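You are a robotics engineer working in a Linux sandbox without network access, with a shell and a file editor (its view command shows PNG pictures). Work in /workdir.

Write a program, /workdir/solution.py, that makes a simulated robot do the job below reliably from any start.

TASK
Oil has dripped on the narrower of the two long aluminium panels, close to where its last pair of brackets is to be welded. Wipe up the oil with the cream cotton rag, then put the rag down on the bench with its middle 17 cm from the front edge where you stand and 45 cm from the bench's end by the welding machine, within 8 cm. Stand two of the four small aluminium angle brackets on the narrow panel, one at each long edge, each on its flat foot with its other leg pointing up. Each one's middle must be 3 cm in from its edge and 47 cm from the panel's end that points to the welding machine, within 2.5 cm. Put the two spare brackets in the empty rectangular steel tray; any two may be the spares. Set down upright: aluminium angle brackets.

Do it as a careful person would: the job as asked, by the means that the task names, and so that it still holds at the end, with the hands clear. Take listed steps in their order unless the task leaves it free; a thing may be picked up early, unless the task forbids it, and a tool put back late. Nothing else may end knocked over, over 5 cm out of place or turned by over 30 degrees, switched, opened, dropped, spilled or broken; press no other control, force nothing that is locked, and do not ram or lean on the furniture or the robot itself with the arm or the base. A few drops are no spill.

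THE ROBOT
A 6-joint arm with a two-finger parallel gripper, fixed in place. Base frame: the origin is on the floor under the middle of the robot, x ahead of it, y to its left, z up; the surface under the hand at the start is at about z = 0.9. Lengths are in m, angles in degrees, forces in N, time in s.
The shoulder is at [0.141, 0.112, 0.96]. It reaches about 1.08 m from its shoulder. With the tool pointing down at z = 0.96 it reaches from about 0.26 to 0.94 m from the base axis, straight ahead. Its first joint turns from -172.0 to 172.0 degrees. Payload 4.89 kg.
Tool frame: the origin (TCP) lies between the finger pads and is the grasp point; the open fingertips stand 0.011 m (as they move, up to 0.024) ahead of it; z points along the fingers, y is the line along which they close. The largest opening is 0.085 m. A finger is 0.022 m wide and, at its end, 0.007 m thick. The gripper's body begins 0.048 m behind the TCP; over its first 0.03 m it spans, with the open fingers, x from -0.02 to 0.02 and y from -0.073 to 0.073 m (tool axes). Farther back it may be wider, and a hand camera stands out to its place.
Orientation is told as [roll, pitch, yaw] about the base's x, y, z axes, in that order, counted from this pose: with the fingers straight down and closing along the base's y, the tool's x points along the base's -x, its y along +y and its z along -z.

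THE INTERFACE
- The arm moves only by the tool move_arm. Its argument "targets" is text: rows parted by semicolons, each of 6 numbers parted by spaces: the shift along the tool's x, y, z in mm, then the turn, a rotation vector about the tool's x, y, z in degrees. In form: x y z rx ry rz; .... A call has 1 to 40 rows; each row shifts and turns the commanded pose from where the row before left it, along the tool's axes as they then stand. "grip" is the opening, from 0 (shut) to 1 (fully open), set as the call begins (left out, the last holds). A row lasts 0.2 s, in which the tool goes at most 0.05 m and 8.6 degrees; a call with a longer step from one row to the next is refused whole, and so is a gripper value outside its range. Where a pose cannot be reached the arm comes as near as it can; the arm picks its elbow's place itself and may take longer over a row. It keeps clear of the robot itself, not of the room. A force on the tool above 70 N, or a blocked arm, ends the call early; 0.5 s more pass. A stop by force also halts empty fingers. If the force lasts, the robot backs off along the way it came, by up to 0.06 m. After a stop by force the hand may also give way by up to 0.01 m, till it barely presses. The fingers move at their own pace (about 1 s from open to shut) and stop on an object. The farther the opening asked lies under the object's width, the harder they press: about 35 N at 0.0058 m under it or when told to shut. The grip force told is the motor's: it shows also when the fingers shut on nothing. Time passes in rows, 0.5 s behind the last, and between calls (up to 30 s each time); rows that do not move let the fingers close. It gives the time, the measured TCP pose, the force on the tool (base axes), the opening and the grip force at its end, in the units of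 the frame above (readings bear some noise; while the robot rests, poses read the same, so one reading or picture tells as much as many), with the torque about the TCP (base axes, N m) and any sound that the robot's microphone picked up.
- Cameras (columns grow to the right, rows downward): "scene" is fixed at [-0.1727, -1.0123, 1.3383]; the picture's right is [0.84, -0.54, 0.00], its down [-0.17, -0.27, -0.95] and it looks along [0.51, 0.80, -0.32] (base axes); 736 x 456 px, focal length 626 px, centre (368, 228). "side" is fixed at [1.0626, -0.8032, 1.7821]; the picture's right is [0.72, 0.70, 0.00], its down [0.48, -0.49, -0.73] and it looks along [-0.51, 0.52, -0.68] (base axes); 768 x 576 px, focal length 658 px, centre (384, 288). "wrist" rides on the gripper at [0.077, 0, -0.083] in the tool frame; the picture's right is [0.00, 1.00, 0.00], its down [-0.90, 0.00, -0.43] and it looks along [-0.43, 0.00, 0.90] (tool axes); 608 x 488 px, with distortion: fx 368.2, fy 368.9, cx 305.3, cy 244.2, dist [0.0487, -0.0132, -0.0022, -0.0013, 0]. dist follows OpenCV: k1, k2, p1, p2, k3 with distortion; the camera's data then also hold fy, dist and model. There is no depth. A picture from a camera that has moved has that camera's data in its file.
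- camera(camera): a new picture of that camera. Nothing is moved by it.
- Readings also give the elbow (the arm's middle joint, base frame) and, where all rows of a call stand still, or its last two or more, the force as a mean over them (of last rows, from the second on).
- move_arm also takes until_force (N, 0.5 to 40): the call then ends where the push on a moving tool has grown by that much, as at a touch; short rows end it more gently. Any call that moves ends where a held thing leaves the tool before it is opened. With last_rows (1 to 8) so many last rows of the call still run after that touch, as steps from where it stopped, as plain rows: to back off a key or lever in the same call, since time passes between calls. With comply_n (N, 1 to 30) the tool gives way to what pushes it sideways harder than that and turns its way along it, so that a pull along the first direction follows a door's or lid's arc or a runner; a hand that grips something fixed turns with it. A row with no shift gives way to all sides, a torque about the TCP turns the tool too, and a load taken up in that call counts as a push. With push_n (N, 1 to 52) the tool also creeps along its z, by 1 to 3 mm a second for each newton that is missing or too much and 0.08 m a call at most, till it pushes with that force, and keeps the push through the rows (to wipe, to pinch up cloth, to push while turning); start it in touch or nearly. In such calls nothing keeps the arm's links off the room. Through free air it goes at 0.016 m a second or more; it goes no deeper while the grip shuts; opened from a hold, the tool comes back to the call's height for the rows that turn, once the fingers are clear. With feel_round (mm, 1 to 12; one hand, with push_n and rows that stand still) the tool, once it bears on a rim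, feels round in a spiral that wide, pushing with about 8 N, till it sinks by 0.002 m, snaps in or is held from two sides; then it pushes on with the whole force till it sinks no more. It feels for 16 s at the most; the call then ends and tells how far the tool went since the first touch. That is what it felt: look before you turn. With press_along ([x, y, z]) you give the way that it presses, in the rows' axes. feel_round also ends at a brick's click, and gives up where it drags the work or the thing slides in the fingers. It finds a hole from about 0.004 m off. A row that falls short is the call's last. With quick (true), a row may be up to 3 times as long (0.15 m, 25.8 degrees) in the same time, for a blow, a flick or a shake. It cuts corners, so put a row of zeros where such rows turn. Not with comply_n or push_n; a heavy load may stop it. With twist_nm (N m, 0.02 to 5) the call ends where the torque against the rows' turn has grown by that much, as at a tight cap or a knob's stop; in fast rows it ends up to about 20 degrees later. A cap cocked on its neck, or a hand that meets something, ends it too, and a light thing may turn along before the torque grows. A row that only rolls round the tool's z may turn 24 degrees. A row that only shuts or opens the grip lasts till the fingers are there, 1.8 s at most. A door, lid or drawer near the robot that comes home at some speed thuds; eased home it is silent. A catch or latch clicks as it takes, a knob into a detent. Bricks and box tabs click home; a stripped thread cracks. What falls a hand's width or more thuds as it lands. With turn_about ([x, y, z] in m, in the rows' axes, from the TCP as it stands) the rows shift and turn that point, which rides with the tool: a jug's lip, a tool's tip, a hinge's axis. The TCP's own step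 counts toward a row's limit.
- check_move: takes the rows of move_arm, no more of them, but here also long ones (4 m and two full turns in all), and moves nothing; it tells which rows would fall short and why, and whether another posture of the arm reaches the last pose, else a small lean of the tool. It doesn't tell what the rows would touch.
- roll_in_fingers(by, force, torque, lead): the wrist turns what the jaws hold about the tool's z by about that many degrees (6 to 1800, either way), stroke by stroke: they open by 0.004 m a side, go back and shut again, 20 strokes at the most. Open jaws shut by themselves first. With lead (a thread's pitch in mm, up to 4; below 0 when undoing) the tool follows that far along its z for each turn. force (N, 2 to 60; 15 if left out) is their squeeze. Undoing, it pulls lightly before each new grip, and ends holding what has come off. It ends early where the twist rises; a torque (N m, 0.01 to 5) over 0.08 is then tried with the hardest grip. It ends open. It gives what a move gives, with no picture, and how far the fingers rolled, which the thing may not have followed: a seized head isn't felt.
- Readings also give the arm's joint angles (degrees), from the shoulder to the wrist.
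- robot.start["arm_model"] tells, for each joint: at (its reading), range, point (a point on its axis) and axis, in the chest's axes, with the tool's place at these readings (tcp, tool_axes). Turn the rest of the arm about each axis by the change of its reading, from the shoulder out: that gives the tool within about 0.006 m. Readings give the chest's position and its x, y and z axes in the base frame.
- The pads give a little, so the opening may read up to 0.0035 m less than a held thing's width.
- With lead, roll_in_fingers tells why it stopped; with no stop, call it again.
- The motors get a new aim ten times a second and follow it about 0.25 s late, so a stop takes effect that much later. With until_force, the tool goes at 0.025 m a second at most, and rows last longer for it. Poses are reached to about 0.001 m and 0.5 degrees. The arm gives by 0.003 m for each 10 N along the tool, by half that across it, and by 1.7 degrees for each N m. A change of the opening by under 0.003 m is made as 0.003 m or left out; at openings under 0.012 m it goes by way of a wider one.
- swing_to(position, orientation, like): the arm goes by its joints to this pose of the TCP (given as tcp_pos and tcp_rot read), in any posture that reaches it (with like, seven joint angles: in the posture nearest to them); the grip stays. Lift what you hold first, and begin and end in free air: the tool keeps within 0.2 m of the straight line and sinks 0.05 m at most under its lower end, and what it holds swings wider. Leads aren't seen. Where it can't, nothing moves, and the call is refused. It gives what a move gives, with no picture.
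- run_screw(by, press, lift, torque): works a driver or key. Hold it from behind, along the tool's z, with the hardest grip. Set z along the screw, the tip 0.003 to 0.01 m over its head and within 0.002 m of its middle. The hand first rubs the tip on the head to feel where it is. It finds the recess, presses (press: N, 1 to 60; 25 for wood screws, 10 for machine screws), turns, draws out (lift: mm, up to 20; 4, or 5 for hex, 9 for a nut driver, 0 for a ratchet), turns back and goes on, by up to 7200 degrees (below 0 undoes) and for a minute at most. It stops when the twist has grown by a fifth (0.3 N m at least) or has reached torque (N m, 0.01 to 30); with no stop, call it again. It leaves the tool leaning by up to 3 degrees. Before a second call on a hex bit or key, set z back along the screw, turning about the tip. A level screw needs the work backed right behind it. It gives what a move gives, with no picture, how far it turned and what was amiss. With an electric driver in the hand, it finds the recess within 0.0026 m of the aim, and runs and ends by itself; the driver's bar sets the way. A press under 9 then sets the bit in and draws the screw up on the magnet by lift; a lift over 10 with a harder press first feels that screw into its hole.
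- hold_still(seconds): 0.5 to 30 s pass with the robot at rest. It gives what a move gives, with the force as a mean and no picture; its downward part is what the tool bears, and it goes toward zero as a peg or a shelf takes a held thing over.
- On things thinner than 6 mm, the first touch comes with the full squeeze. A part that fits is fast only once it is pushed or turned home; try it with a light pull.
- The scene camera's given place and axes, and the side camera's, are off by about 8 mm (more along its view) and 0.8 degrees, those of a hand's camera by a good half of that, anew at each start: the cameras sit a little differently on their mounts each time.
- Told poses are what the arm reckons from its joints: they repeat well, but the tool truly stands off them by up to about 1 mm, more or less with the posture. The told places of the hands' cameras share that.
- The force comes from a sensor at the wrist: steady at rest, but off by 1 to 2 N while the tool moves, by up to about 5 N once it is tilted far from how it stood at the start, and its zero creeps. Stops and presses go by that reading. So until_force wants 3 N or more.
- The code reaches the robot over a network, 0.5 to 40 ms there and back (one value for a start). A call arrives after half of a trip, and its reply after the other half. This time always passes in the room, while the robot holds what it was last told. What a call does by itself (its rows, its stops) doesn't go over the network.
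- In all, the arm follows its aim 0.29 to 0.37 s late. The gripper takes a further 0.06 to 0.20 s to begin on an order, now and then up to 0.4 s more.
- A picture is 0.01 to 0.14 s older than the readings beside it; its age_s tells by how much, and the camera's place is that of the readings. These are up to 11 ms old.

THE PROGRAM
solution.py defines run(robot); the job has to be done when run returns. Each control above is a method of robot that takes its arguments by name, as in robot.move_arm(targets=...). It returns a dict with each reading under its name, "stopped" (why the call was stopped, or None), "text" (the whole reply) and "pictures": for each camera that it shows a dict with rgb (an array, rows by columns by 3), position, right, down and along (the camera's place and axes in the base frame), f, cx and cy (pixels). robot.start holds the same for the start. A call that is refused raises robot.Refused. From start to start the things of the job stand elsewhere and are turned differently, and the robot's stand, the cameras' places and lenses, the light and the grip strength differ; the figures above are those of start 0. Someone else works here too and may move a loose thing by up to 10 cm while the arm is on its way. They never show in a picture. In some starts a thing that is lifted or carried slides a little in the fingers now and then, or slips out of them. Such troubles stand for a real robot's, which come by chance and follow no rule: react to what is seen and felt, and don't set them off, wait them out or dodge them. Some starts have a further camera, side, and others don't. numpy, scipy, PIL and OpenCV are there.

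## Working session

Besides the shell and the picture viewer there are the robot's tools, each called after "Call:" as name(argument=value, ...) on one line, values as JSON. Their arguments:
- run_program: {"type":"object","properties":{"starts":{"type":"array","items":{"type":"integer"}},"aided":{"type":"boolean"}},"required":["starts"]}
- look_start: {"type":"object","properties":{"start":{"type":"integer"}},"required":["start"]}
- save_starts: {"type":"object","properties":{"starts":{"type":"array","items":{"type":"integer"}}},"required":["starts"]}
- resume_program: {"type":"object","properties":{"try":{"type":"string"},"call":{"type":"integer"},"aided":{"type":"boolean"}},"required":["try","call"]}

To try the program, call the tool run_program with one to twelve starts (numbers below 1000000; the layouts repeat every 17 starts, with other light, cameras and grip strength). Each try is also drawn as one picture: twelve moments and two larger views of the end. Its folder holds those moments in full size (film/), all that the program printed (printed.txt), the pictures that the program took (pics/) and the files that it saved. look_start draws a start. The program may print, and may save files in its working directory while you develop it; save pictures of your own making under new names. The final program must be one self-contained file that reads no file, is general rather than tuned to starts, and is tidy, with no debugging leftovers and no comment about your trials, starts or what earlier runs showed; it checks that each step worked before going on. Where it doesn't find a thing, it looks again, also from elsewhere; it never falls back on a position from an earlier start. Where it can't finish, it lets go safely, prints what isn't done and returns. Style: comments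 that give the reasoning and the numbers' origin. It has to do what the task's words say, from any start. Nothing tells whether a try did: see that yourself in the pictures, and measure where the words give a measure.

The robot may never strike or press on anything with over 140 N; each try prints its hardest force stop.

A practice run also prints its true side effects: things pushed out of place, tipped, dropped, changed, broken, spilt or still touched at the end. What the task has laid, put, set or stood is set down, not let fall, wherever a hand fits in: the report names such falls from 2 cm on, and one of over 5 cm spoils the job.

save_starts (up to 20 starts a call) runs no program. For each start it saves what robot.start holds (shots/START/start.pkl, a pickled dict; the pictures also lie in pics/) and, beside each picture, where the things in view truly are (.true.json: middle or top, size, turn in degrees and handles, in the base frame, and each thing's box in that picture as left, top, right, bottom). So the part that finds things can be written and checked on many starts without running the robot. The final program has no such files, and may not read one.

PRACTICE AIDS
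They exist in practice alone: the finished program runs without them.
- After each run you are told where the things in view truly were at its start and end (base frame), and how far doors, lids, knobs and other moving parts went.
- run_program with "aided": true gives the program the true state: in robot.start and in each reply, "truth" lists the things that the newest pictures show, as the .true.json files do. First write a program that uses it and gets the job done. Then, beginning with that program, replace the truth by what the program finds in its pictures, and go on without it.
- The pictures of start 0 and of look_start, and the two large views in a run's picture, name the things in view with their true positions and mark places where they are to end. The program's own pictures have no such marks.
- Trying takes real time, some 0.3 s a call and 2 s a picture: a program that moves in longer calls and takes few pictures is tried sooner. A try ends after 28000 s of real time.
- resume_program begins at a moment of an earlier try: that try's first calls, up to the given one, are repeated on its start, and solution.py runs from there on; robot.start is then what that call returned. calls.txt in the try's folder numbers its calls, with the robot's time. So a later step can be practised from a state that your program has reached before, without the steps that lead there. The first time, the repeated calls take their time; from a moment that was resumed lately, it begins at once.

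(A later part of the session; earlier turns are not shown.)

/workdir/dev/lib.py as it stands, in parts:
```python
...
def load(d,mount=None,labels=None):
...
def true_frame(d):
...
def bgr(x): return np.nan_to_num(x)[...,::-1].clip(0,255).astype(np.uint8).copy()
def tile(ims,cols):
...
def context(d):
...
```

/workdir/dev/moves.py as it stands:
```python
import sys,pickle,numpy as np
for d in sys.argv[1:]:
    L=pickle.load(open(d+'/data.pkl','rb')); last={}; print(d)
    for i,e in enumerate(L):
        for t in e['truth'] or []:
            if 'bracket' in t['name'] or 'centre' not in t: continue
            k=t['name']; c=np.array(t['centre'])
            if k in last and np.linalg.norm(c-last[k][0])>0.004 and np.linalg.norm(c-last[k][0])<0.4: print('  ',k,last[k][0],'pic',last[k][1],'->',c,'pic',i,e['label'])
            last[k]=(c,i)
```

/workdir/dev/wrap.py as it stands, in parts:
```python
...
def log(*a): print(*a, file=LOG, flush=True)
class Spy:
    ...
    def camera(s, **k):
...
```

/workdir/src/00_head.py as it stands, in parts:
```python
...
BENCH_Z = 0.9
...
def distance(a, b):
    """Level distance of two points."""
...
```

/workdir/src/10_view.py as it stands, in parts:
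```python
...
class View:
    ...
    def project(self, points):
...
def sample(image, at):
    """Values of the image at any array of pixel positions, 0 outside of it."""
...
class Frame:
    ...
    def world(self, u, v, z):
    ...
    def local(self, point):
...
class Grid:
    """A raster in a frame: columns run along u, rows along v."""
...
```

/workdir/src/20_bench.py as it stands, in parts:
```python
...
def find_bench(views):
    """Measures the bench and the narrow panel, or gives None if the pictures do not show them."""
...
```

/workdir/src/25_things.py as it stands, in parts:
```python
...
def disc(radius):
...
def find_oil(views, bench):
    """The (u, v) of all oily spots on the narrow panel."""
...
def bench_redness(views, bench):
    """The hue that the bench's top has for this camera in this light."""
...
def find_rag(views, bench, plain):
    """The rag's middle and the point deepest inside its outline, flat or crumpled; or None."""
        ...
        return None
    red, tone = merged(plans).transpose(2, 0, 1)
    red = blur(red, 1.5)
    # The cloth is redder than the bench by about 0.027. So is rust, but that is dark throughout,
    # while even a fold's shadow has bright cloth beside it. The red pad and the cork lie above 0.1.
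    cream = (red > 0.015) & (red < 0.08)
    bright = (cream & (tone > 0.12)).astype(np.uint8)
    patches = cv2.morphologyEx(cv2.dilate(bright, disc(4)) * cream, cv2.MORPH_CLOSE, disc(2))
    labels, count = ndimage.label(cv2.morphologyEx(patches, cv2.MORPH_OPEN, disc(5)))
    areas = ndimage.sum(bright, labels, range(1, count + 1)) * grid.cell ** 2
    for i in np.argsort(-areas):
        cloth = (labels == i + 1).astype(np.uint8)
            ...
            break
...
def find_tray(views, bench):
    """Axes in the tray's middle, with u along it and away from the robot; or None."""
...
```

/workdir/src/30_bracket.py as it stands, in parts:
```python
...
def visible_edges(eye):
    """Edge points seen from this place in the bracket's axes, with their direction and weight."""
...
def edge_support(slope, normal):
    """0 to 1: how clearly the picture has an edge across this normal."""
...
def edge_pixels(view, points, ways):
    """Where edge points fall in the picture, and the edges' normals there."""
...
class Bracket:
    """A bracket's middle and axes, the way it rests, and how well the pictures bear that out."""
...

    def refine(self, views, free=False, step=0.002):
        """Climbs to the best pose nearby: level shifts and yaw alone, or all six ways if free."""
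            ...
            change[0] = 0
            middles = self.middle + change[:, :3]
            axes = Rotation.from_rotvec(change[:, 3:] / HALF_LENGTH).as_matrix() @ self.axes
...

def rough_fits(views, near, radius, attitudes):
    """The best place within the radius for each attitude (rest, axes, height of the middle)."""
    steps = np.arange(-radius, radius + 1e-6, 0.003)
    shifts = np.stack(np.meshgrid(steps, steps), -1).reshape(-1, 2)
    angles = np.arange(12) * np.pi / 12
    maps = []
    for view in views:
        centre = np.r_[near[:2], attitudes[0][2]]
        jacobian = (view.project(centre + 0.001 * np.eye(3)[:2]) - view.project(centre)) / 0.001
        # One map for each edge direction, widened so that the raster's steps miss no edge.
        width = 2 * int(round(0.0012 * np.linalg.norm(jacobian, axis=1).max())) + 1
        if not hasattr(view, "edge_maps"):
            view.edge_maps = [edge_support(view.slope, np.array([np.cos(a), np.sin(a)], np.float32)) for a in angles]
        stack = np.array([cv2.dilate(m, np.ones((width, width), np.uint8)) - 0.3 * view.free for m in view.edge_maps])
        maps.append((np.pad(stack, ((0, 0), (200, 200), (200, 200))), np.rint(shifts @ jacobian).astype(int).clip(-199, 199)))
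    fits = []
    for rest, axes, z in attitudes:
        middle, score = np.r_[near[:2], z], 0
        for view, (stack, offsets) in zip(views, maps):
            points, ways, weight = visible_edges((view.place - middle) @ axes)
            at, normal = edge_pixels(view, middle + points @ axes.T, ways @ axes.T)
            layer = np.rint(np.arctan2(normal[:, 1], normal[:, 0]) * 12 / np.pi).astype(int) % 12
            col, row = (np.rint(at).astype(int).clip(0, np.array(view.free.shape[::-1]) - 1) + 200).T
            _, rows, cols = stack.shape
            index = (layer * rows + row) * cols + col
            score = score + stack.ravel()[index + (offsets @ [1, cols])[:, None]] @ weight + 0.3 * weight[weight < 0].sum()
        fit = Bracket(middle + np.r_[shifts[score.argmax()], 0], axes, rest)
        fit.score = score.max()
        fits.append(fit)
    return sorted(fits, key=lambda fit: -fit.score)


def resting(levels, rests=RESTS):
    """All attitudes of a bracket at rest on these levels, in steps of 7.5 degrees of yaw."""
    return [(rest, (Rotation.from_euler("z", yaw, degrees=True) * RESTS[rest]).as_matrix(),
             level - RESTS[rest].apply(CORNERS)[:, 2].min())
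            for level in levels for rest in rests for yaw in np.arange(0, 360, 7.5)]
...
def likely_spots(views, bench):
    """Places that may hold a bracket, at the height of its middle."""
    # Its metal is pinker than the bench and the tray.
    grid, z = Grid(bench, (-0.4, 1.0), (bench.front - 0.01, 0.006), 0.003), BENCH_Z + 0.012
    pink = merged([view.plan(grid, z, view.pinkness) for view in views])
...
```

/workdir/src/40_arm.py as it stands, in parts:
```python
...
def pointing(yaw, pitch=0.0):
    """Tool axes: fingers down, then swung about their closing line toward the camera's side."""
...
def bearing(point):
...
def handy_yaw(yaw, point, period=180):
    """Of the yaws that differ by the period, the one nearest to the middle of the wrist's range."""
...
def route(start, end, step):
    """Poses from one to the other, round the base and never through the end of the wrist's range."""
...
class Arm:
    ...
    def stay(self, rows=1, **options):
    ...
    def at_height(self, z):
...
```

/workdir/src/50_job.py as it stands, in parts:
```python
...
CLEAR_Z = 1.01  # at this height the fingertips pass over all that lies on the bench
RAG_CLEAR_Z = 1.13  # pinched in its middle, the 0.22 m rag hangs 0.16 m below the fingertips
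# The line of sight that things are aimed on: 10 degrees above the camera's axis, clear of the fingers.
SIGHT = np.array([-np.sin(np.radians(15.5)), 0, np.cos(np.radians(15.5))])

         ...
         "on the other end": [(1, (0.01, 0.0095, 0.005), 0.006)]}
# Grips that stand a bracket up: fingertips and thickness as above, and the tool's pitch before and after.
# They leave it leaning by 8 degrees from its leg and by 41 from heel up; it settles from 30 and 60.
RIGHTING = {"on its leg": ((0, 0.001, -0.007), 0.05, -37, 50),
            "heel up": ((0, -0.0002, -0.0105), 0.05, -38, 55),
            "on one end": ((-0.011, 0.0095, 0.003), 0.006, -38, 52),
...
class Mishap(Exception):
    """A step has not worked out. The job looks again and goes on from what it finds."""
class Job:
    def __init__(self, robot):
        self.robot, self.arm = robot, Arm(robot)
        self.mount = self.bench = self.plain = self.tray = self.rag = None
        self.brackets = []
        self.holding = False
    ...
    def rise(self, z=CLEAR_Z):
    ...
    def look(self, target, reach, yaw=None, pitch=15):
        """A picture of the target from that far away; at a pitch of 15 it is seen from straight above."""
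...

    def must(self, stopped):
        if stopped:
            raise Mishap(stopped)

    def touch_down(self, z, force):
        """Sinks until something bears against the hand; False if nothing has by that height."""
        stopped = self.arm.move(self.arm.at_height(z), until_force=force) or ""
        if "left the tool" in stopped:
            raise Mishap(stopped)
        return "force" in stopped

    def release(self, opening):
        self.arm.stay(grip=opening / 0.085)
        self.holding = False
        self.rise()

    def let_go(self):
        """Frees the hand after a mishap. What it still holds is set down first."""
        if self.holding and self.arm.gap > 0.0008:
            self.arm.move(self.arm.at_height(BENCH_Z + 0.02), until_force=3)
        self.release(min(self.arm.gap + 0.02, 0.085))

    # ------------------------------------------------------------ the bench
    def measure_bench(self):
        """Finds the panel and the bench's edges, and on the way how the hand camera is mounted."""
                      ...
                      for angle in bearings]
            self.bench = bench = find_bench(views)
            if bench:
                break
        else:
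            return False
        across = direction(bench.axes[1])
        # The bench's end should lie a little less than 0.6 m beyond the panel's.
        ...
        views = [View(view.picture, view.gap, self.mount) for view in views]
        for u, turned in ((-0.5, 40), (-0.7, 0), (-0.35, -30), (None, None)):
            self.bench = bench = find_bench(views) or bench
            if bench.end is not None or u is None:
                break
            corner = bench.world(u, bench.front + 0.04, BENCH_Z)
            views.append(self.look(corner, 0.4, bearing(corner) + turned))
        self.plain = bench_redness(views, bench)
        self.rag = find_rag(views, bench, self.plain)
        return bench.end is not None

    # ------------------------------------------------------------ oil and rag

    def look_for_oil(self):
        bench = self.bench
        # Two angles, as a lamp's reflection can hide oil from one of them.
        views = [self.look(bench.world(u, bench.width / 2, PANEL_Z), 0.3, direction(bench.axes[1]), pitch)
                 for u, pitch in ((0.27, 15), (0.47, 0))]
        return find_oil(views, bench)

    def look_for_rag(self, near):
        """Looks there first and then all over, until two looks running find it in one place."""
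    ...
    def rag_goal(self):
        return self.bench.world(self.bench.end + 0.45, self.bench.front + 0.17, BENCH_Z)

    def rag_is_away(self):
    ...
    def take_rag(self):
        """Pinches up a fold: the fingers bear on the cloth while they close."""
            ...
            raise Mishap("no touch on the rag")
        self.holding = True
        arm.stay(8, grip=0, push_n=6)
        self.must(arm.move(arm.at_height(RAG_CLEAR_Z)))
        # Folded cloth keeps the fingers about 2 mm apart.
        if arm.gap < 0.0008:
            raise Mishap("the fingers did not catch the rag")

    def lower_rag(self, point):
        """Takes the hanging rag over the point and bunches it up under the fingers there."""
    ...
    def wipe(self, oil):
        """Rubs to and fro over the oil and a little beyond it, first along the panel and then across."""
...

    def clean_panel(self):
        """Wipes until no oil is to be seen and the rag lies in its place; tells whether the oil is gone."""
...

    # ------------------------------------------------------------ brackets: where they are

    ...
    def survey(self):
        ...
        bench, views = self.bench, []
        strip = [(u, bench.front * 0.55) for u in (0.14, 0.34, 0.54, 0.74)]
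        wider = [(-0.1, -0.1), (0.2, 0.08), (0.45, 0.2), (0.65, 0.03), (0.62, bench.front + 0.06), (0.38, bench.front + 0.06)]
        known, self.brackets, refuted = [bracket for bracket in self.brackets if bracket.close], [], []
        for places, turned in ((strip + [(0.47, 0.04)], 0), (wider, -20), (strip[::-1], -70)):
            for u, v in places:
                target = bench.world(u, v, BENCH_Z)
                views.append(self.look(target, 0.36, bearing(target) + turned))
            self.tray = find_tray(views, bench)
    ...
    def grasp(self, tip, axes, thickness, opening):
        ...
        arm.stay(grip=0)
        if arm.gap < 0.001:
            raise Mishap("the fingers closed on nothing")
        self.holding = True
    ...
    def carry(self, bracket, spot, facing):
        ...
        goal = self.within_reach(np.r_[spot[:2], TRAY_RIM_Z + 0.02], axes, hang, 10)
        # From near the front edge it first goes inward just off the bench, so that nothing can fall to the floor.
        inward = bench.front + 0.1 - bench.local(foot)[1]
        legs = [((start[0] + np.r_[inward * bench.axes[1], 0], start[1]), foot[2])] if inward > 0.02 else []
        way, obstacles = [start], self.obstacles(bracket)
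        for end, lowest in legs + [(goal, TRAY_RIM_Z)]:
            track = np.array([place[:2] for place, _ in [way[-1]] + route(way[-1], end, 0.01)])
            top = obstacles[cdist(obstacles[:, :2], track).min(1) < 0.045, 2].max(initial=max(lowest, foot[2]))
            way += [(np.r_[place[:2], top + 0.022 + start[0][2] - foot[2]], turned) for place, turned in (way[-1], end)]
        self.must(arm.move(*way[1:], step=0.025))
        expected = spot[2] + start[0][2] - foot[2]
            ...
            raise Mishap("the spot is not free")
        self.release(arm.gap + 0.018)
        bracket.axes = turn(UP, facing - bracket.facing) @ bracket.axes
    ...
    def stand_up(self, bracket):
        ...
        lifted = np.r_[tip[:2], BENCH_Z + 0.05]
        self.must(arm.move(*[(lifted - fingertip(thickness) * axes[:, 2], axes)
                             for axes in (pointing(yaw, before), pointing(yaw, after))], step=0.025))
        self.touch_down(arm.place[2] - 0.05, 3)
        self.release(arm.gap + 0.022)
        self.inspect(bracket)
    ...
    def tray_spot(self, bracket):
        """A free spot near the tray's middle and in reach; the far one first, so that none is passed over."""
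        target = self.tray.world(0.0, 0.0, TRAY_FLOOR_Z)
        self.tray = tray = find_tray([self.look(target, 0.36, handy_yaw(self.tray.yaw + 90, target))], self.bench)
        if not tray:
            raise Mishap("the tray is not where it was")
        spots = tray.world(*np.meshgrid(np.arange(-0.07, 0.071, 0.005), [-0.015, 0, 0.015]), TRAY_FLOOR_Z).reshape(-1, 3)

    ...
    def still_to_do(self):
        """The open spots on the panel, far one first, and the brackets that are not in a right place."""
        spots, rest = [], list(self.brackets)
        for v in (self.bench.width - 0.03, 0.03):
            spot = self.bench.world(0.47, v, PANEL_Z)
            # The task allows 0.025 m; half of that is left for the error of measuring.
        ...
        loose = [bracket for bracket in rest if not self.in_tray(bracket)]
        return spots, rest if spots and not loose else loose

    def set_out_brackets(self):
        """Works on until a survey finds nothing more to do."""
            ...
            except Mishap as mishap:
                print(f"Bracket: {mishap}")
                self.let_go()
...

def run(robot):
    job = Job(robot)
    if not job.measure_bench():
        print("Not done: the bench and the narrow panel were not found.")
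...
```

View /workdir/pics/e.png

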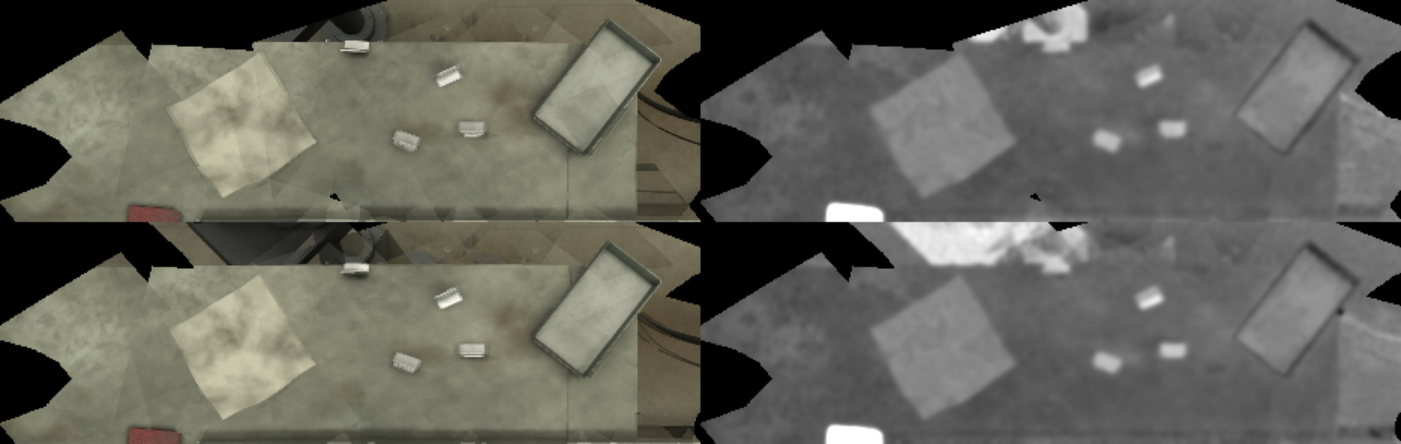

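```bash
cd /workdir; cat > dev/t_ragerr.py <<'E'
exec(open('/workdir/dev/lib.py').read())
for d in sys.argv[1:]:
    L=pickle.load(open(d+'/data.pkl','rb')); F=true_frame(d); c=None
    for e in L:
        for t in e['truth'] or []:
            if 'rag' in t['name'] and 'centre' in t: c=t['centre']
    m=[l for l in open(d+'/log.txt') if 'look_for_rag [' in l][-1]
    print(d[5:],(F.local(c)-[-0.120,-0.197]).round(3),m.strip()[16:48])
E
python dev/t_ragerr.py runs/010_*; cat dev/oilplan.py
```

```text
010_start17 [0.01 0.01] [array([-0.11 , -0.185]), array(
010_start18 [-0.004  0.01 ] [array([-0.124, -0.183]), array(
010_start20 [-0.014  0.009] [array([-0.127, -0.193]), array(
010_start21 [-0.015  0.007] [array([-0.138, -0.19 ]), array(
010_start22 [-0.003  0.01 ] [array([-0.12 , -0.192]), array(
010_start23 [ 0.001 -0.01 ] [array([-0.114, -0.215]), array(
010_start24 [-0.022  0.007] [array([-0.138, -0.186]), array(
010_start25 [0.002 0.052] [array([-0.114, -0.196]), array(
010_start26 [-0.024  0.007] [array([-0.143, -0.198]), array(
010_start27 [-0.009  0.008] [array([-0.123, -0.193]), array(
010_start28 [0.042 0.014] [array([-0.077, -0.178]), array(
010_start29 [-0.016  0.004] [array([-0.131, -0.195]), array(
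exec(open('/workdir/dev/lib.py').read())
rows=[]
for d in sys.argv[1:]:
    mount,b=context(d); V=load(d,mount,['look_for_oil']); g=Grid(b,(0.2,0.46),(-0.005,0.155),0.001); ims=[]
    for v in V[:1]+V[-2:]:
        p=v.plan(g,PANEL_Z,v.rgb); m=np.nanmedian(p.reshape(-1,3),axis=0)
        im=bgr((p/m-1)*400+150); cv2.putText(im,d.split('start')[-1],(3,14),0,0.5,(0,0,255),1); ims.append(im)
    rows.append(np.hstack(ims))
cv2.imwrite('/tmp/a.jpg',tile(rows,2))
```

```bash
cd /workdir; python dev/moves.py runs/010_start25 runs/010_start28 runs/010_start23 runs/010_start18| cut -c1-160; grep -n "rag" runs/010_start25/log.txt | cut -c1-120
```

```text
runs/010_start25
   cotton rag [ 0.377 -0.377  0.901] pic 14 -> [ 0.255 -0.494  0.914] pic 15 look_for_oil
   cotton rag [ 0.255 -0.494  0.914] pic 18 -> [ 0.264 -0.544  0.914] pic 19 look_for_oil
runs/010_start28
   cotton rag [ 0.27  -0.412  0.901] pic 14 -> [ 0.16  -0.524  0.91 ] pic 15 look_for_oil
runs/010_start23
   cotton rag [ 0.377 -0.377  0.901] pic 14 -> [ 0.221 -0.532  0.913] pic 15 look_for_oil
   cotton rag [ 0.221 -0.532  0.913] pic 17 -> [ 0.22  -0.501  0.912] pic 18 look_for_oil
runs/010_start18
   cotton rag [ 0.306 -0.377  0.901] pic 14 -> [ 0.16  -0.519  0.913] pic 15 look_for_oil
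   steel tray [0.687 0.079 0.915] pic 33 -> [0.708 0.098 0.915] pic 34 measure
33:56 PIC 14 look_for_rag
34:<< look_for_rag [array([ 0.08 , -0.186]), array([ 0.08 , -0.184])]
39:<< take_rag None
54:81 PIC 17 look_for_rag
56:84 PIC 18 look_for_rag
57:<< look_for_rag [array([-0.091, -0.233]), array([-0.094, -0.232])]
62:<< take_rag None
73:105 PIC 21 look_for_rag
74:<< look_for_rag [array([-0.114, -0.196]), array([-0.112, -0.196])]
```

```bash
cd /workdir; cat > dev/t_ragv.py <<'E'
exec(open('/workdir/dev/lib.py').read())
ims=[]
for a in sys.argv[1:]:
    d,i=a.split(':'); mount,b=context(d); V=load(d,mount); plain=bench_redness([v for v in V if v.i<12],b)
    R=[v for v in V if v.label=='look_for_rag']
    for k in i.split(','):
        v=R[int(k)]; im=bgr(v.rgb); r=find_rag([v],b,plain)
        for t in v.truth:
            if 'rag' in t['name']: cv2.circle(im,tuple(v.project(np.array(t['centre'])).astype(int)),6,(0,0,255),2)
        if r: cv2.circle(im,tuple(v.project(r[0]).astype(int)),6,(255,0,0),2)
        cv2.circle(im,tuple(v.project(b.world(b.end+.45,b.front+.17,.9)).astype(int)),6,(0,255,0),2)
        ims.append(im)
cv2.imwrite('pics/e.jpg',cv2.resize(tile(ims,3),None,fx=.75,fy=.75))
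E
python dev/t_ragv.py runs/010_start25:1,2,3 runs/010_start28:-1 runs/010_start23:1,-1
```

```text
bash:  3813 Killed                     python dev/t_ragv.py runs/010_start25:1,2,3 runs/010_start28:-1 runs/010_start23:1,-1
```

View /workdir/pics/e.jpg

```text
The path /workdir/pics/e.jpg does not exist. Please provide a valid path.
```

```bash
cd /workdir; free -m | head -2; sed -i 's/V=load(d,mount); plain=bench_redness(\[v for v in V if v.i<12\],b)/V=load(d,mount,["look_for_rag","measure_bench","<listcomp>"]); plain=bench_redness([v for v in V if v.i<12],b)/' dev/t_ragv.py; python dev/t_ragv.py runs/010_start25:1,2,3 runs/010_start28:-1 runs/010_start23:1,-1; cat dev/t_close.py dev/t_sv4.py
```

```text
               total        used        free      shared  buff/cache   available
Mem:            3984         238        3847          13          46        3746
exec(open('/workdir/dev/lib.py').read())
Bracket.plausible=property(lambda s:True)
rng=np.random.default_rng(0); out=[]
for d in sorted(glob.glob('/workdir/runs/010*'))[int(sys.argv[1])::2]:
    mount,b=context(d); L=pickle.load(open(d+'/data.pkl','rb')); idx=[i for i,e in enumerate(L) if e['label']=='measure']
    pairs=list(zip(idx[::2],idx[1::2]))
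    if len(pairs)>14: pairs=[pairs[i] for i in sorted(rng.choice(len(pairs),14,replace=False))]
    for pr in pairs:
        V=[]
        for i in pr:
            p=dict(L[i]['cam']); p['rgb']=cv2.imdecode(L[i]['png'],1)[:,:,::-1]; V.append(View(p,L[i]['gap'],mount))
        T=[t for i in pr for t in L[i]['truth'] if 'bracket' in t['name']]
        v=V[1]; sight=SIGHT@CAMERA_AXES.T; aim=v.told_place+0.22*sight@v.told_axes
        for k in range(2):
            near=aim+(np.r_[rng.uniform(-.07,.07,2),0] if k else 0)
            if not all(v.sees(near) for v in V): continue
            dmin=min([distance(t['centre'],near) for t in T]+[1])
            if 0.02<dmin<0.065: continue
            lv=b.levels_near(near) if aim[2]>0.9165 or aim[2]<0.915 else [TRAY_FLOOR_Z]
            f=fit_bracket(V,near,0.027,lv)
            t=min(T,key=lambda t:np.linalg.norm(t['centre']-f.middle)) if T else None
            kind='none' if dmin>0.06 else 'ok' if np.linalg.norm(t['centre']-f.middle)<0.004 and (t['tilt']==0)==(f.rest=='upright') else 'WRONG'
            out.append((kind,'panel' if f.bottom>0.92 else 'bench',f.support,f.contrast))
            if kind=='WRONG' or kind=='none' and f.support>0.3: print(d[-7:],pr,kind,f.rest,b.local(f.middle).round(3),'%.2f %.3f'%(f.support,f.contrast),t and t['tilt'])
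for k in sorted({o[:2] for o in out}):
    x=np.array([o[2:] for o in out if o[:2]==k]); print(k,len(x),np.percentile(x,[0,5,50,95,100],axis=0).T.round(3).tolist())
exec(open('/workdir/dev/lib.py').read())
def view(e,mount):
    p=dict(e['cam']); p['rgb']=cv2.imdecode(e['png'],1)[:,:,::-1]; v=View(p,e['gap'],mount); v.truth=e['truth']; return v
tr,fa=[],[]
for d in sys.argv[1:]:
    mount,b=context(d); L=pickle.load(open(d+'/data.pkl','rb'))
    starts=[i for i,e in enumerate(L) if e['label']=='survey' and L[i-1]['label']!='survey' and all(x['label']=='survey' for x in L[i:i+5]) and b.local(e['p'])[0]<0.2 and b.local(e['p'])[1]<-0.1]
    for i in starts[:1]+starts[1:][-2:]:
        views=[view(e,mount) for e in L[i:i+5]]
        T={tuple(t['centre']):t for v in views for t in v.truth if 'bracket' in t['name']}; line=[]
        for f in find_brackets(views,b):
            c=min(T,key=lambda c:np.linalg.norm(f.middle-c)); e=np.linalg.norm(f.middle-c)
            line.append('%s%.2f'%('T' if e<0.008 else 'near' if e<0.03 else 'f',f.evidence)+('' if e<0.008 else str(b.local(f.middle).round(2))))
        print(d[-7:],i,len(T),' '.join(line),flush=True)
```

View /workdir/pics/e.jpg

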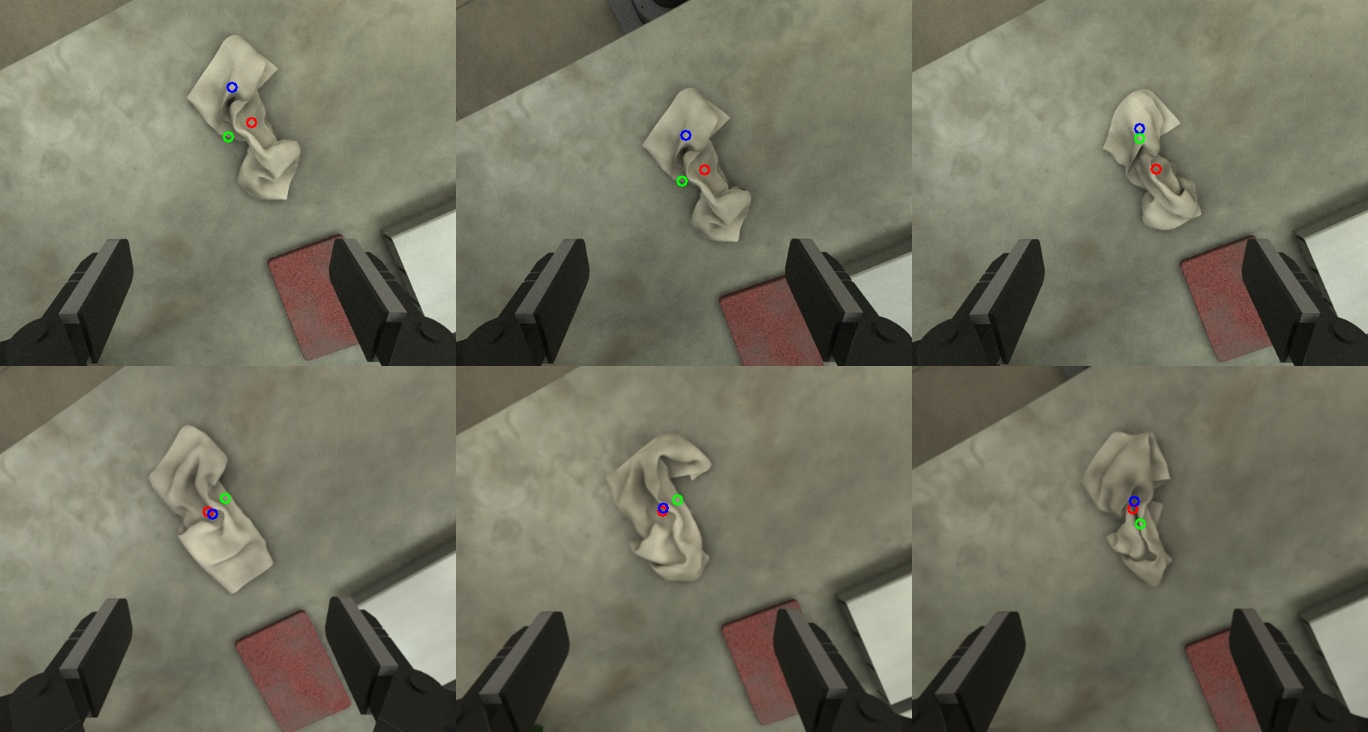

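```bash
cd /workdir; cp -r src /tmp/src_bak1; python - <<'E'
import re
def sub(f,a,b):
    s=open(f).read(); assert s.count(a)==1,(f,a,s.count(a)); open(f,'w').write(s.replace(a,b))
sub('src/25_things.py','''    labels, count = ndimage.label(cv2.morphologyEx(patches, cv2.MORPH_OPEN, disc(5)))
''','''    patches = cv2.morphologyEx(patches, cv2.MORPH_OPEN, disc(5))
    # Where the fingers have pinched it, a dark waist up to 0.06 m long can part it in two.
    labels, count = ndimage.label(cv2.dilate(patches, disc(10)))
    labels *= patches
''')
s=open('src/30_bracket.py').read()
a=s.index('def rough_fits'); b=s.index('def resting')
s=s[:a]+'''def rough_fits(views, near, radius, attitudes):
    """The best place within the radius for each attitude (rest, axes, height of the middle)."""
    steps = np.arange(-radius, radius + 1e-6, 0.003)
    shifts = np.stack(np.meshgrid(steps, steps), -1).reshape(-1, 2)
    centre, angles, windows = np.r_[near[:2], attitudes[0][2]], np.arange(12) * np.pi / 12, []
    for view in views:
        jacobian = (view.project(centre + 0.001 * np.eye(3)[:2]) - view.project(centre)) / 0.001
        scale, offsets = np.linalg.norm(jacobian, axis=1).max(), np.rint(shifts @ jacobian).astype(int)
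        # The window holds all points of the model, at each of the shifts.
        margin = abs(offsets).max()
        half = margin + int(0.07 * scale)
        corner = np.rint(view.project(centre)) - half
        pixels = corner + np.dstack(np.meshgrid(*[np.arange(2 * half + 1)] * 2))
        slope, free = sample(view.slope, pixels), sample(view.free, pixels)
        # One map for each edge direction, widened so that the raster's steps miss no edge.
        wider = np.ones((2 * round(0.0012 * scale) + 1,) * 2, np.uint8)
        maps = [cv2.dilate(edge_support(slope, np.float32([np.cos(a), np.sin(a)])), wider) - 0.3 * free for a in angles]
        windows.append((view, corner, margin, np.array(maps), offsets))
    fits = []
    for rest, axes, z in attitudes:
        middle, score = np.r_[near[:2], z], 0
        for view, corner, margin, maps, offsets in windows:
            points, ways, weight = visible_edges((view.place - middle) @ axes)
            at, normal = edge_pixels(view, middle + points @ axes.T, ways @ axes.T)
            layer = np.rint(np.arctan2(normal[:, 1], normal[:, 0]) * 12 / np.pi).astype(int) % 12
            size = maps.shape[1]
            col, row = np.rint(at - corner).astype(int).clip(margin, size - 1 - margin).T
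            index = (layer * size + row) * size + col + (offsets @ [1, size])[:, None]
            score = score + maps.ravel()[index] @ weight + 0.3 * weight[weight < 0].sum()
        fit = Bracket(middle + np.r_[shifts[score.argmax()], 0], axes, rest)
        fit.score = score.max()
        fits.append(fit)
    return sorted(fits, key=lambda fit: -fit.score)


'''+s[b:]
a=s.index('    def refine'); b=s.index('            middles = self.middle + change')
s=s[:a]+'''    def refine(self, views):
        """Climbs to the best pose nearby, by ever smaller level shifts and turns."""
        random = np.random.default_rng(0)
        for size in 0.002 * 0.7 ** np.arange(7):
            change = random.normal(size=(50, 6)) * [1, 1, 0, 0, 0, 1] * size
            change[0] = 0
'''+s[b:]
open('src/30_bracket.py','w').write(s)
sub('src/30_bracket.py','''    # Its metal is pinker than the bench and the tray.
    grid, z = Grid(bench, (-0.4, 1.0), (bench.front - 0.01, 0.006), 0.003), BENCH_Z + 0.012''','''    # Its metal is pinker than the bench and the tray. So is the robot's base, beyond the front edge.
    grid, z = Grid(bench, (-0.4, 0.9), (bench.front + 0.005, 0.0), 0.003), BENCH_Z + 0.012''')
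E
cat > dev/t_rag2.py <<'E'
exec(open('/workdir/dev/lib.py').read())
for d in sys.argv[1:]:
    mount,b=context(d); V=load(d,mount,["look_for_rag","measure_bench","<listcomp>"]); M=[v for v in V if v.i<12 and v.label!='look_for_rag']; plain=bench_redness(M,b); o=[]
    for vs in [M]+[[v] for v in V if v.label=='look_for_rag']:
        T=[t['centre'] for v in vs for t in v.truth if 'rag' in t['name']]; r=find_rag(vs,b,plain)
        o.append(round(1000*distance(r[0],T[0])) if r and T else (bool(r),bool(T)))
    print(d[5:],o); del V,M
E
python dev/t_rag2.py runs/010_* & python dev/t_sv4.py runs/013_start26 runs/010_start17 runs/010_start25 runs/010_start20; wait
```

```text
start26 12 4 T0.97 T0.92 T0.90 f0.62[-0.01  0.03] f0.61[0.26 0.22]
010_start17 [1, 2, 3]
010_start18 [1, 2, 5]
010_start20 [1, 1, 8]
010_start21 [1, 2, 1]
010_start22 [1, 2, 5]
010_start23 [1, 1, 3, 8, 8]
010_start24 [1, 2, 8]
010_start25 [2, 1, 3, 6, 8]
010_start26 [1, 2, 7]
010_start27 [2, 1, 9]
010_start28 [2, 2, 6]
010_start29 [2, 3, 7]
start17 18 4 T0.92 T0.91 T0.90 T0.87 f0.53[-0.01  0.04] f0.50[-0.07 -0.22] f0.50[ 0.9  -0.25]
start17 114 4 T0.92 T0.74 T0.71 T0.59 f0.51[-0.01  0.04] f0.48[ 0.9  -0.25]
start17 133 4 T0.87 T0.73 T0.73 f0.53[-0.01  0.04] f0.50[ 0.9  -0.25]
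start25 22 4 T0.95 T0.94 T0.92 T0.87 f0.48[-0.09 -0.2 ]
start25 135 4 T0.88 T0.87 T0.85 T0.68 f0.52[0.26 0.22]
start25 156 4 T0.87 T0.86 T0.82 T0.66 f0.53[0.82 0.01] f0.48[0.26 0.22]
start20 18 4 T0.93 T0.91 T0.88 T0.86 f0.57[ 0.82 -0.17] f0.56[-0.01  0.03]
start20 127 4 T0.90 T0.81 T0.77 T0.73 f0.53[-0.01  0.03] f0.52[ 0.92 -0.23]
start20 157 4 T0.89 T0.81 T0.80 T0.74 f0.60[ 0.82 -0.17] f0.55[ 0.92 -0.24] f0.55[-0.01  0.03] f0.50[0.26 0.22]
```

```bash
cd /workdir; cat > src/00_head.py <<'E'
"""Wipes the oil off the narrow panel, puts the rag away and sets out the four angle brackets.

Everything is found with the hand camera. Its mount is calibrated on the bench's stains, the goals
are measured from the panel's and the bench's edges, and each bracket is located by fitting its
shape to the pictures. Things are set down by touch, and each step is looked at before the next.
Lengths are in metres, angles in degrees and forces in newtons.
"""
import copy
import itertools

import cv2
import numpy as np
from scipy import ndimage
from scipy.optimize import least_squares
from scipy.spatial.distance import cdist
from scipy.spatial.transform import Rotation

# From the robot's description: the hand camera's place and its right, down and along in the tool
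# frame, how far its mount may be off (shift, turn), the first joint's axis and the widest opening.
CAMERA_AT = np.array([0.077, 0.0, -0.083])
CAMERA_AXES = np.array([[0, 1, 0], [-0.9025, 0, -0.4308], [-0.4308, 0, 0.9025]])
MOUNT_ERROR = np.array([0.005] * 3 + [np.radians(0.5)] * 3)
BASE_AXIS = np.array([0.06, 0.0])
WIDEST = 0.085

# The bench's height, and the sizes of the panel (25 mm thick) and the tray (240 x 135 x 30 mm).
BENCH_Z = 0.9
PANEL_Z = BENCH_Z + 0.025
TRAY_FLOOR_Z, TRAY_RIM_Z = BENCH_Z + 0.003, BENCH_Z + 0.03
TRAY_HALF = np.array([0.118, 0.0655])  # to the middle of its walls

# From the task: the rag's distances from the bench's end and front edge, and the brackets' from
# the panel's end and long edges.
RAG_FROM_END, RAG_FROM_FRONT = 0.45, 0.17
BRACKET_FROM_END, BRACKET_FROM_EDGE = 0.47, 0.03


def fingertip(gap):
    """How far the fingertips stand ahead of the TCP: on an arc, from 0.011 when open to 0.024 when shut."""
    return 0.024 - 0.013 * (gap / WIDEST) ** 3


def direction(vector):
    return np.degrees(np.arctan2(vector[1], vector[0]))


def distance(a, b):
    """Level distance of two points."""
    return np.hypot(a[0] - b[0], a[1] - b[1])


E
python - <<'E'
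def sub(f,a,b):
    s=open(f).read(); assert s.count(a)==1,(f,a,s.count(a)); open(f,'w').write(s.replace(a,b))
J='src/50_job.py'
sub(J,'''RAG_CLEAR_Z = 1.13  # pinched in its middle, the 0.22 m rag hangs 0.16 m below the fingertips
''','''RAG_CLEAR_Z = 1.13  # pinched in its middle, the 0.22 m rag hangs 0.16 m below the fingertips
EMPTY_GAP = 0.0008  # a fold of the rag keeps the fingers about 2 mm apart, a bracket's plate 3 mm
''')
sub(J,'''# Grips that stand a bracket up: fingertips and thickness as above, and the tool's pitch before and after.
# They leave it leaning by 8 degrees from its leg and by 41 from heel up; it settles from 30 and 60.
''','''# Grips that stand a bracket up: fingertips and thickness as above, and the tool's pitch before and after.
# The pitches are as large as the camera and the wrist can clear the bench. The bracket's weight lies
# near its heel, so it is let go leaning toward the foot's free edge, from where it settles on the foot.
''')
sub(J,'''        self.mount = self.bench = self.plain = self.tray = self.rag = None
''','''        self.mount = self.bench = self.plain = self.oil = self.rag = self.tray = None
''')
sub(J,'''    def must(self, stopped):
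        if stopped:
            raise Mishap(stopped)

    def touch_down(self, z, force):
        """Sinks until something bears against the hand; False if nothing has by that height."""
        stopped = self.arm.move(self.arm.at_height(z), until_force=force) or ""
        if "left the tool" in stopped:
            raise Mishap(stopped)
        return "force" in stopped

    def release(self, opening):
        self.arm.stay(grip=opening / 0.085)
        self.holding = False
        self.rise()

    def let_go(self):
        """Frees the hand after a mishap. What it still holds is set down first."""
        if self.holding and self.arm.gap > 0.0008:
            self.arm.move(self.arm.at_height(BENCH_Z + 0.02), until_force=3)
        self.release(min(self.arm.gap + 0.02, 0.085))
''','''    def check_hold(self, stopped=None):
        if self.holding and ("left the tool" in (stopped or "") or self.arm.gap < EMPTY_GAP):
            self.holding = False
            raise Mishap("the fingers have lost their hold")

    def move(self, *way, **options):
        """A move that has to reach its end, with what the hand holds."""
        stopped = self.arm.move(*way, **options)
        self.check_hold(stopped)
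        if stopped:
            raise Mishap(stopped)

    def touch_down(self, z, force):
        """Sinks until something bears against the hand; False if nothing has by that height."""
        stopped = self.arm.move(self.arm.at_height(z), until_force=force)
        self.check_hold(stopped)
        return "force" in (stopped or "")

    def release(self, play):
        """Opens the fingers by just that much, so that they knock nothing, and draws them out upward."""
        self.arm.stay(grip=min((self.arm.gap + play) / WIDEST, 1))
        self.holding = False
        self.rise()

    def let_go(self):
        """Frees the hand after a mishap. What it still holds is set down first."""
        if self.holding:
            self.arm.move(self.arm.at_height(BENCH_Z + 0.02), until_force=3)
        self.release(0.02)
''')
sub(J,'''            self.bench = bench = find_bench(views)
            if bench:
                break
        else:
            return False
''','''            self.bench = bench = find_bench(views)
            if bench:
                break
        else:
            raise Mishap("the narrow panel is not to be seen")
''')
sub(J,'''        for u, turned in ((-0.5, 40), (-0.7, 0), (-0.35, -30), (None, None)):
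            self.bench = bench = find_bench(views) or bench
            if bench.end is not None or u is None:
                break
            corner = bench.world(u, bench.front + 0.04, BENCH_Z)
            views.append(self.look(corner, 0.4, bearing(corner) + turned))
        self.plain = bench_redness(views, bench)
        self.rag = find_rag(views, bench, self.plain)
        return bench.end is not None
''','''        self.bench = bench = find_bench(views) or bench
        for u, turned in ((-0.5, 40), (-0.7, 0), (-0.35, -30)):
            if bench.end is None:
                corner = bench.world(u, bench.front + 0.04, BENCH_Z)
                views.append(self.look(corner, 0.4, bearing(corner) + turned))
                self.bench = bench = find_bench(views) or bench
        if bench.end is None:
            raise Mishap("the bench's end is not to be seen")
        self.plain = bench_redness(views, bench)
        self.rag = find_rag(views, bench, self.plain)
''')
sub(J,'''    def look_for_oil(self):
        bench = self.bench
        # Two angles, as a lamp's reflection can hide oil from one of them.
        views = [self.look(bench.world(u, bench.width / 2, PANEL_Z), 0.3, direction(bench.axes[1]), pitch)
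                 for u, pitch in ((0.27, 15), (0.47, 0))]
        return find_oil(views, bench)
''','''    def look_for_oil(self, along=(-0.2, 0.0), turned=0):
        """Looks at the panel that far along it from the brackets' place; one picture spans 0.5 m."""
        bench = self.bench
        # The pitch alternates, as a lamp's reflection can hide oil from one angle.
        views = [self.look(bench.world(BRACKET_FROM_END + u, bench.width / 2, PANEL_Z), 0.3,
                           direction(bench.axes[1]) + turned, pitch) for u, pitch in zip(along, itertools.cycle((15, 0)))]
        self.oil = find_oil(views, bench)
        return self.oil
''')
sub(J,'''self.bench.end + 0.45, self.bench.front + 0.17, BENCH_Z)''','''self.bench.end + RAG_FROM_END, self.bench.front + RAG_FROM_FRONT, BENCH_Z)''')
sub(J,'''        self.holding = True
        arm.stay(8, grip=0, push_n=6)
        self.must(arm.move(arm.at_height(RAG_CLEAR_Z)))
        # Folded cloth keeps the fingers about 2 mm apart.
        if arm.gap < 0.0008:
            raise Mishap("the fingers did not catch the rag")
''','''        self.holding = True
        arm.stay(8, grip=0, push_n=6)
        self.move(arm.at_height(RAG_CLEAR_Z))
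''')
s=open(J).read()
a=s.index('    def clean_panel'); b=s.index('    # ------------------------------------------------------------ brackets: where they are')
s=s[:a]+'''    def use_rag(self, spill=()):
        """Wipes the spill, if any, and puts the rag away; again, until the pictures show both as done."""
        near, wipes_left = self.rag[0] if self.rag else self.rag_goal, 4 if len(spill) else 0
        for _ in range(10):
            self.look_for_rag(near)
            wiping = wipes_left and len(self.oil)
            if not self.rag or (self.rag_is_away() and not wiping):
                return
            try:
                self.take_rag()
                if wiping:
                    # All of the first spill again, since a film too thin to see may be left of it.
                    self.wipe(np.vstack([spill, self.oil]))
                    wipes_left -= 1
                self.lower_rag(self.rag_goal)
                self.release(0.05)
                near = self.rag_goal
                if wiping:
                    self.look_for_oil()
            except Mishap as mishap:
                print(f"Looking for the rag again: {mishap}.")
                near = np.r_[self.arm.place[:2], BENCH_Z]
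                self.let_go()
        self.look_for_rag(near)

    def clean_panel(self):
        spill = self.look_for_oil()
        if not len(spill):
            spill = self.look_for_oil((0.2, 0.0, -0.15, -0.3), 45)
        if not len(spill):
            print("No oil is to be seen on the narrow panel, so it is not wiped.")
        self.use_rag(spill)
        # Brackets must not be stood in oil, but a speck that outlasts all wiping need not hold them up.
        if len(self.oil) > 0.2 * len(spill):
            raise Mishap("the oil does not come off" if self.rag else "the rag is not to be seen")

'''+s[b:]
import re
s=re.sub(r'self\.must\(arm\.move\((.*)\)\)\n',r'self.move(\1)\n',s)
open(J,'w').write(s)
sub(J,'''        self.must(arm.move(*[(lifted - fingertip(thickness) * axes[:, 2], axes)
                             for axes in (pointing(yaw, before), pointing(yaw, after))], step=0.025))
''','''        self.move(*[(lifted - fingertip(thickness) * axes[:, 2], axes)
                    for axes in (pointing(yaw, before), pointing(yaw, after))], step=0.025)
''')
sub(J,'self.release(arm.gap + 0.022)','self.release(0.022)')
sub(J,'self.release(arm.gap + 0.018)','self.release(0.018)')
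sub(J,'grip=opening / 0.085','grip=opening / WIDEST')
sub(J,'''        if arm.gap < 0.001:
            raise Mishap("the fingers closed on nothing")''','''        if arm.gap < EMPTY_GAP:
            raise Mishap("the fingers closed on nothing")''')
sub(J,'''        strip = [(u, bench.front * 0.55) for u in (0.14, 0.34, 0.54, 0.74)]''','''        # From 0.38 m a picture spans the free strip between the front edge and the panel.
        strip = [(u, bench.front * 0.63) for u in (0.14, 0.34, 0.54, 0.74)]''')
sub(J,'''((strip + [(0.47, 0.04)], 0)''','''((strip + [(BRACKET_FROM_END, 0.04)], 0)''')
sub(J,'''views.append(self.look(target, 0.36, bearing(target) + turned))''','''views.append(self.look(target, 0.38, bearing(target) + turned))''')
sub(J,'''        # From near the front edge it first goes inward just off the bench, so that nothing can fall to the floor.
        inward = bench.front + 0.1 - bench.local(foot)[1]
        legs = [((start[0] + np.r_[inward * bench.axes[1], 0], start[1]), foot[2])] if inward > 0.02 else []
        way, obstacles = [start], self.obstacles(bracket)
        for end, lowest in legs + [(goal, TRAY_RIM_Z)]:
            track = np.array([place[:2] for place, _ in [way[-1]] + route(way[-1], end, 0.01)])
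            top = obstacles[cdist(obstacles[:, :2], track).min(1) < 0.045, 2].max(initial=max(lowest, foot[2]))
            way += [(np.r_[place[:2], top + 0.022 + start[0][2] - foot[2]], turned) for place, turned in (way[-1], end)]
''','''        # A bracket that slips tumbles up to 0.07 m, so from near the front edge it first goes inward, very low.
        inward = bench.front + 0.11 - bench.local(foot)[1]
        legs = [((start[0] + np.r_[inward * bench.axes[1], 0], start[1]), foot[2] + 0.01)] if inward > 0.02 else []
        way, obstacles = [start], self.obstacles(bracket)
        for end, lowest in legs + [(goal, TRAY_RIM_Z + SLIDE)]:
            track = np.array([place[:2] for place, _ in [way[-1]] + route(way[-1], end, 0.01)])
            z = (obstacles[cdist(obstacles[:, :2], track).min(1) < 0.045, 2] + SLIDE).max(initial=lowest)
            way += [(np.r_[place[:2], z + start[0][2] - foot[2]], turned) for place, turned in (way[-1], end)]
''')
sub(J,'''EMPTY_GAP = ''','''SLIDE = 0.022  # a bracket is carried this far above things: it cannot slide down more and still be held
EMPTY_GAP = ''')
sub(J,'''        target = self.tray.world(0.0, 0.0, TRAY_FLOOR_Z)
        self.tray = tray = find_tray([self.look(target, 0.36, handy_yaw(self.tray.yaw + 90, target))], self.bench)
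        if not tray:
            raise Mishap("the tray is not where it was")
''','''        target, yaw, views = self.tray.world(0.0, 0.0, TRAY_FLOOR_Z), self.tray.yaw, []
        for turned in (90, 130, 50):
            views.append(self.look(target, 0.36, handy_yaw(yaw + turned, target)))
            self.tray = tray = find_tray(views, self.bench)
            if tray:
                break
        else:
            raise Mishap("the tray is not where it was")
''')
sub(J,'''        for v in (self.bench.width - 0.03, 0.03):
            spot = self.bench.world(0.47, v, PANEL_Z)''','''        for v in (self.bench.width - BRACKET_FROM_EDGE, BRACKET_FROM_EDGE):
            spot = self.bench.world(BRACKET_FROM_END, v, PANEL_Z)''')
sub(J,'''        return spots, rest if spots and not loose else loose
''','''        # One comes back out of the tray only if all four are in sight: an unseen one may be on the spot.
        return spots, rest if spots and not loose and len(self.brackets) == 4 else loose
''')
sub(J,'''print(f"Bracket: {mishap}")''','''print(f"Looking for the brackets again: {mishap}.")''')
s=open(J).read()
a=s.index('\n\ndef run(robot)')
s=s[:a]+'''
    # ------------------------------------------------------------ the outcome

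    def not_done(self):
        """The steps that the last pictures do not show as done."""
        steps = {"wiping up the oil": self.oil is not None and not len(self.oil),
                 "putting the rag in its place": self.rag_is_away(),
                 "standing two brackets on the panel": self.brackets and not self.still_to_do()[0],
                 "standing two brackets in the tray": sum(map(self.in_tray, self.brackets)) == 2}
        return [step for step, done in steps.items() if not done]


def run(robot):
    job = Job(robot)
    try:
        job.measure_bench()
        job.clean_panel()
        job.set_out_brackets()
        job.use_rag()  # someone may have moved it in the meantime
    except Exception as trouble:  # whatever ends the job early, the hand is freed and the rest is told
        print(f"Cannot go on: {trouble}.")
        job.let_go()
    job.rise(RAG_CLEAR_Z)
    left = job.not_done()
    print(f"Not done: {'; '.join(left)}." if left else "The job is done.")
'''
open(J,'w').write(s)
E
grep -n "must(" src/50_job.py; cat src/*.py > /tmp/s.py; python -c "import ast;ast.parse(open('/tmp/s.py').read())"; awk 'length>125{print FILENAME": "FNR": "length}' src/*.py; sed -n '/def grasp/,/def work_spot/p' src/50_job.py
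```

```text
src/50_job.py: 241: 126
src/50_job.py: 377: 133
    def grasp(self, tip, axes, thickness, opening):
        """Closes the fingers there; tells whether what they hold is as thick as expected."""
        arm = self.arm
        self.rise()
        above = np.r_[tip[:2], CLEAR_Z - 0.03]
        place, axes = self.within_reach(above, axes, [0, 0, -fingertip(thickness)], 15)
        self.move((place, axes), (place + tip - above + 0.03 * UP, axes), grip=opening / WIDEST)
        place = place + tip - above
        if arm.move((place, axes), until_force=4):
            if arm.place[2] > place[2] + 0.008:
                raise Mishap("the fingers met something on the way down")
            arm.move(arm.at_height(arm.place[2] + 0.0015))
        arm.stay(grip=0)
        if arm.gap < EMPTY_GAP:
            raise Mishap("the fingers closed on nothing")
        self.holding = True
        return abs(arm.gap + 0.0005 - thickness) < 0.0015 + 0.04 * thickness

    def carry(self, bracket, spot, facing):
        """Takes the held bracket to the spot, low over what is in the way, and sets it down by touch."""
        arm, bench = self.arm, self.bench
        start, foot = (arm.place, arm.axes), np.r_[bracket.middle[:2], bracket.bottom]
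        hang = (arm.place - foot) @ arm.axes
        yaw = direction(arm.axes[:, 1]) - 90
        axes = turn(UP, handy_yaw(yaw + facing - bracket.facing, spot) - yaw) @ arm.axes
        goal = self.within_reach(np.r_[spot[:2], TRAY_RIM_Z + 0.02], axes, hang, 10)
        # A bracket that slips tumbles up to 0.07 m, so from near the front edge it first goes inward, very low.
        inward = bench.front + 0.11 - bench.local(foot)[1]
        legs = [((start[0] + np.r_[inward * bench.axes[1], 0], start[1]), foot[2] + 0.01)] if inward > 0.02 else []
        way, obstacles = [start], self.obstacles(bracket)
        for end, lowest in legs + [(goal, TRAY_RIM_Z + SLIDE)]:
            track = np.array([place[:2] for place, _ in [way[-1]] + route(way[-1], end, 0.01)])
            z = (obstacles[cdist(obstacles[:, :2], track).min(1) < 0.045, 2] + SLIDE).max(initial=lowest)
            way += [(np.r_[place[:2], z + start[0][2] - foot[2]], turned) for place, turned in (way[-1], end)]
        self.move(*way[1:], step=0.025)
        expected = spot[2] + start[0][2] - foot[2]
        # A slide in the fingers shifts the touch by some millimetres; a rim or a bracket, by 25.
        if not self.touch_down(expected - 0.015, 3) or arm.place[2] > expected + 0.016:
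            self.move(*way[:0:-1], step=0.025)
            raise Mishap("the spot is not free")
        self.release(0.018)
        bracket.axes = turn(UP, facing - bracket.facing) @ bracket.axes
        bracket = self.inspect(bracket, spot + 0.013 * UP)
        bracket.set_down = True

    def work_spot(self, bracket):
```

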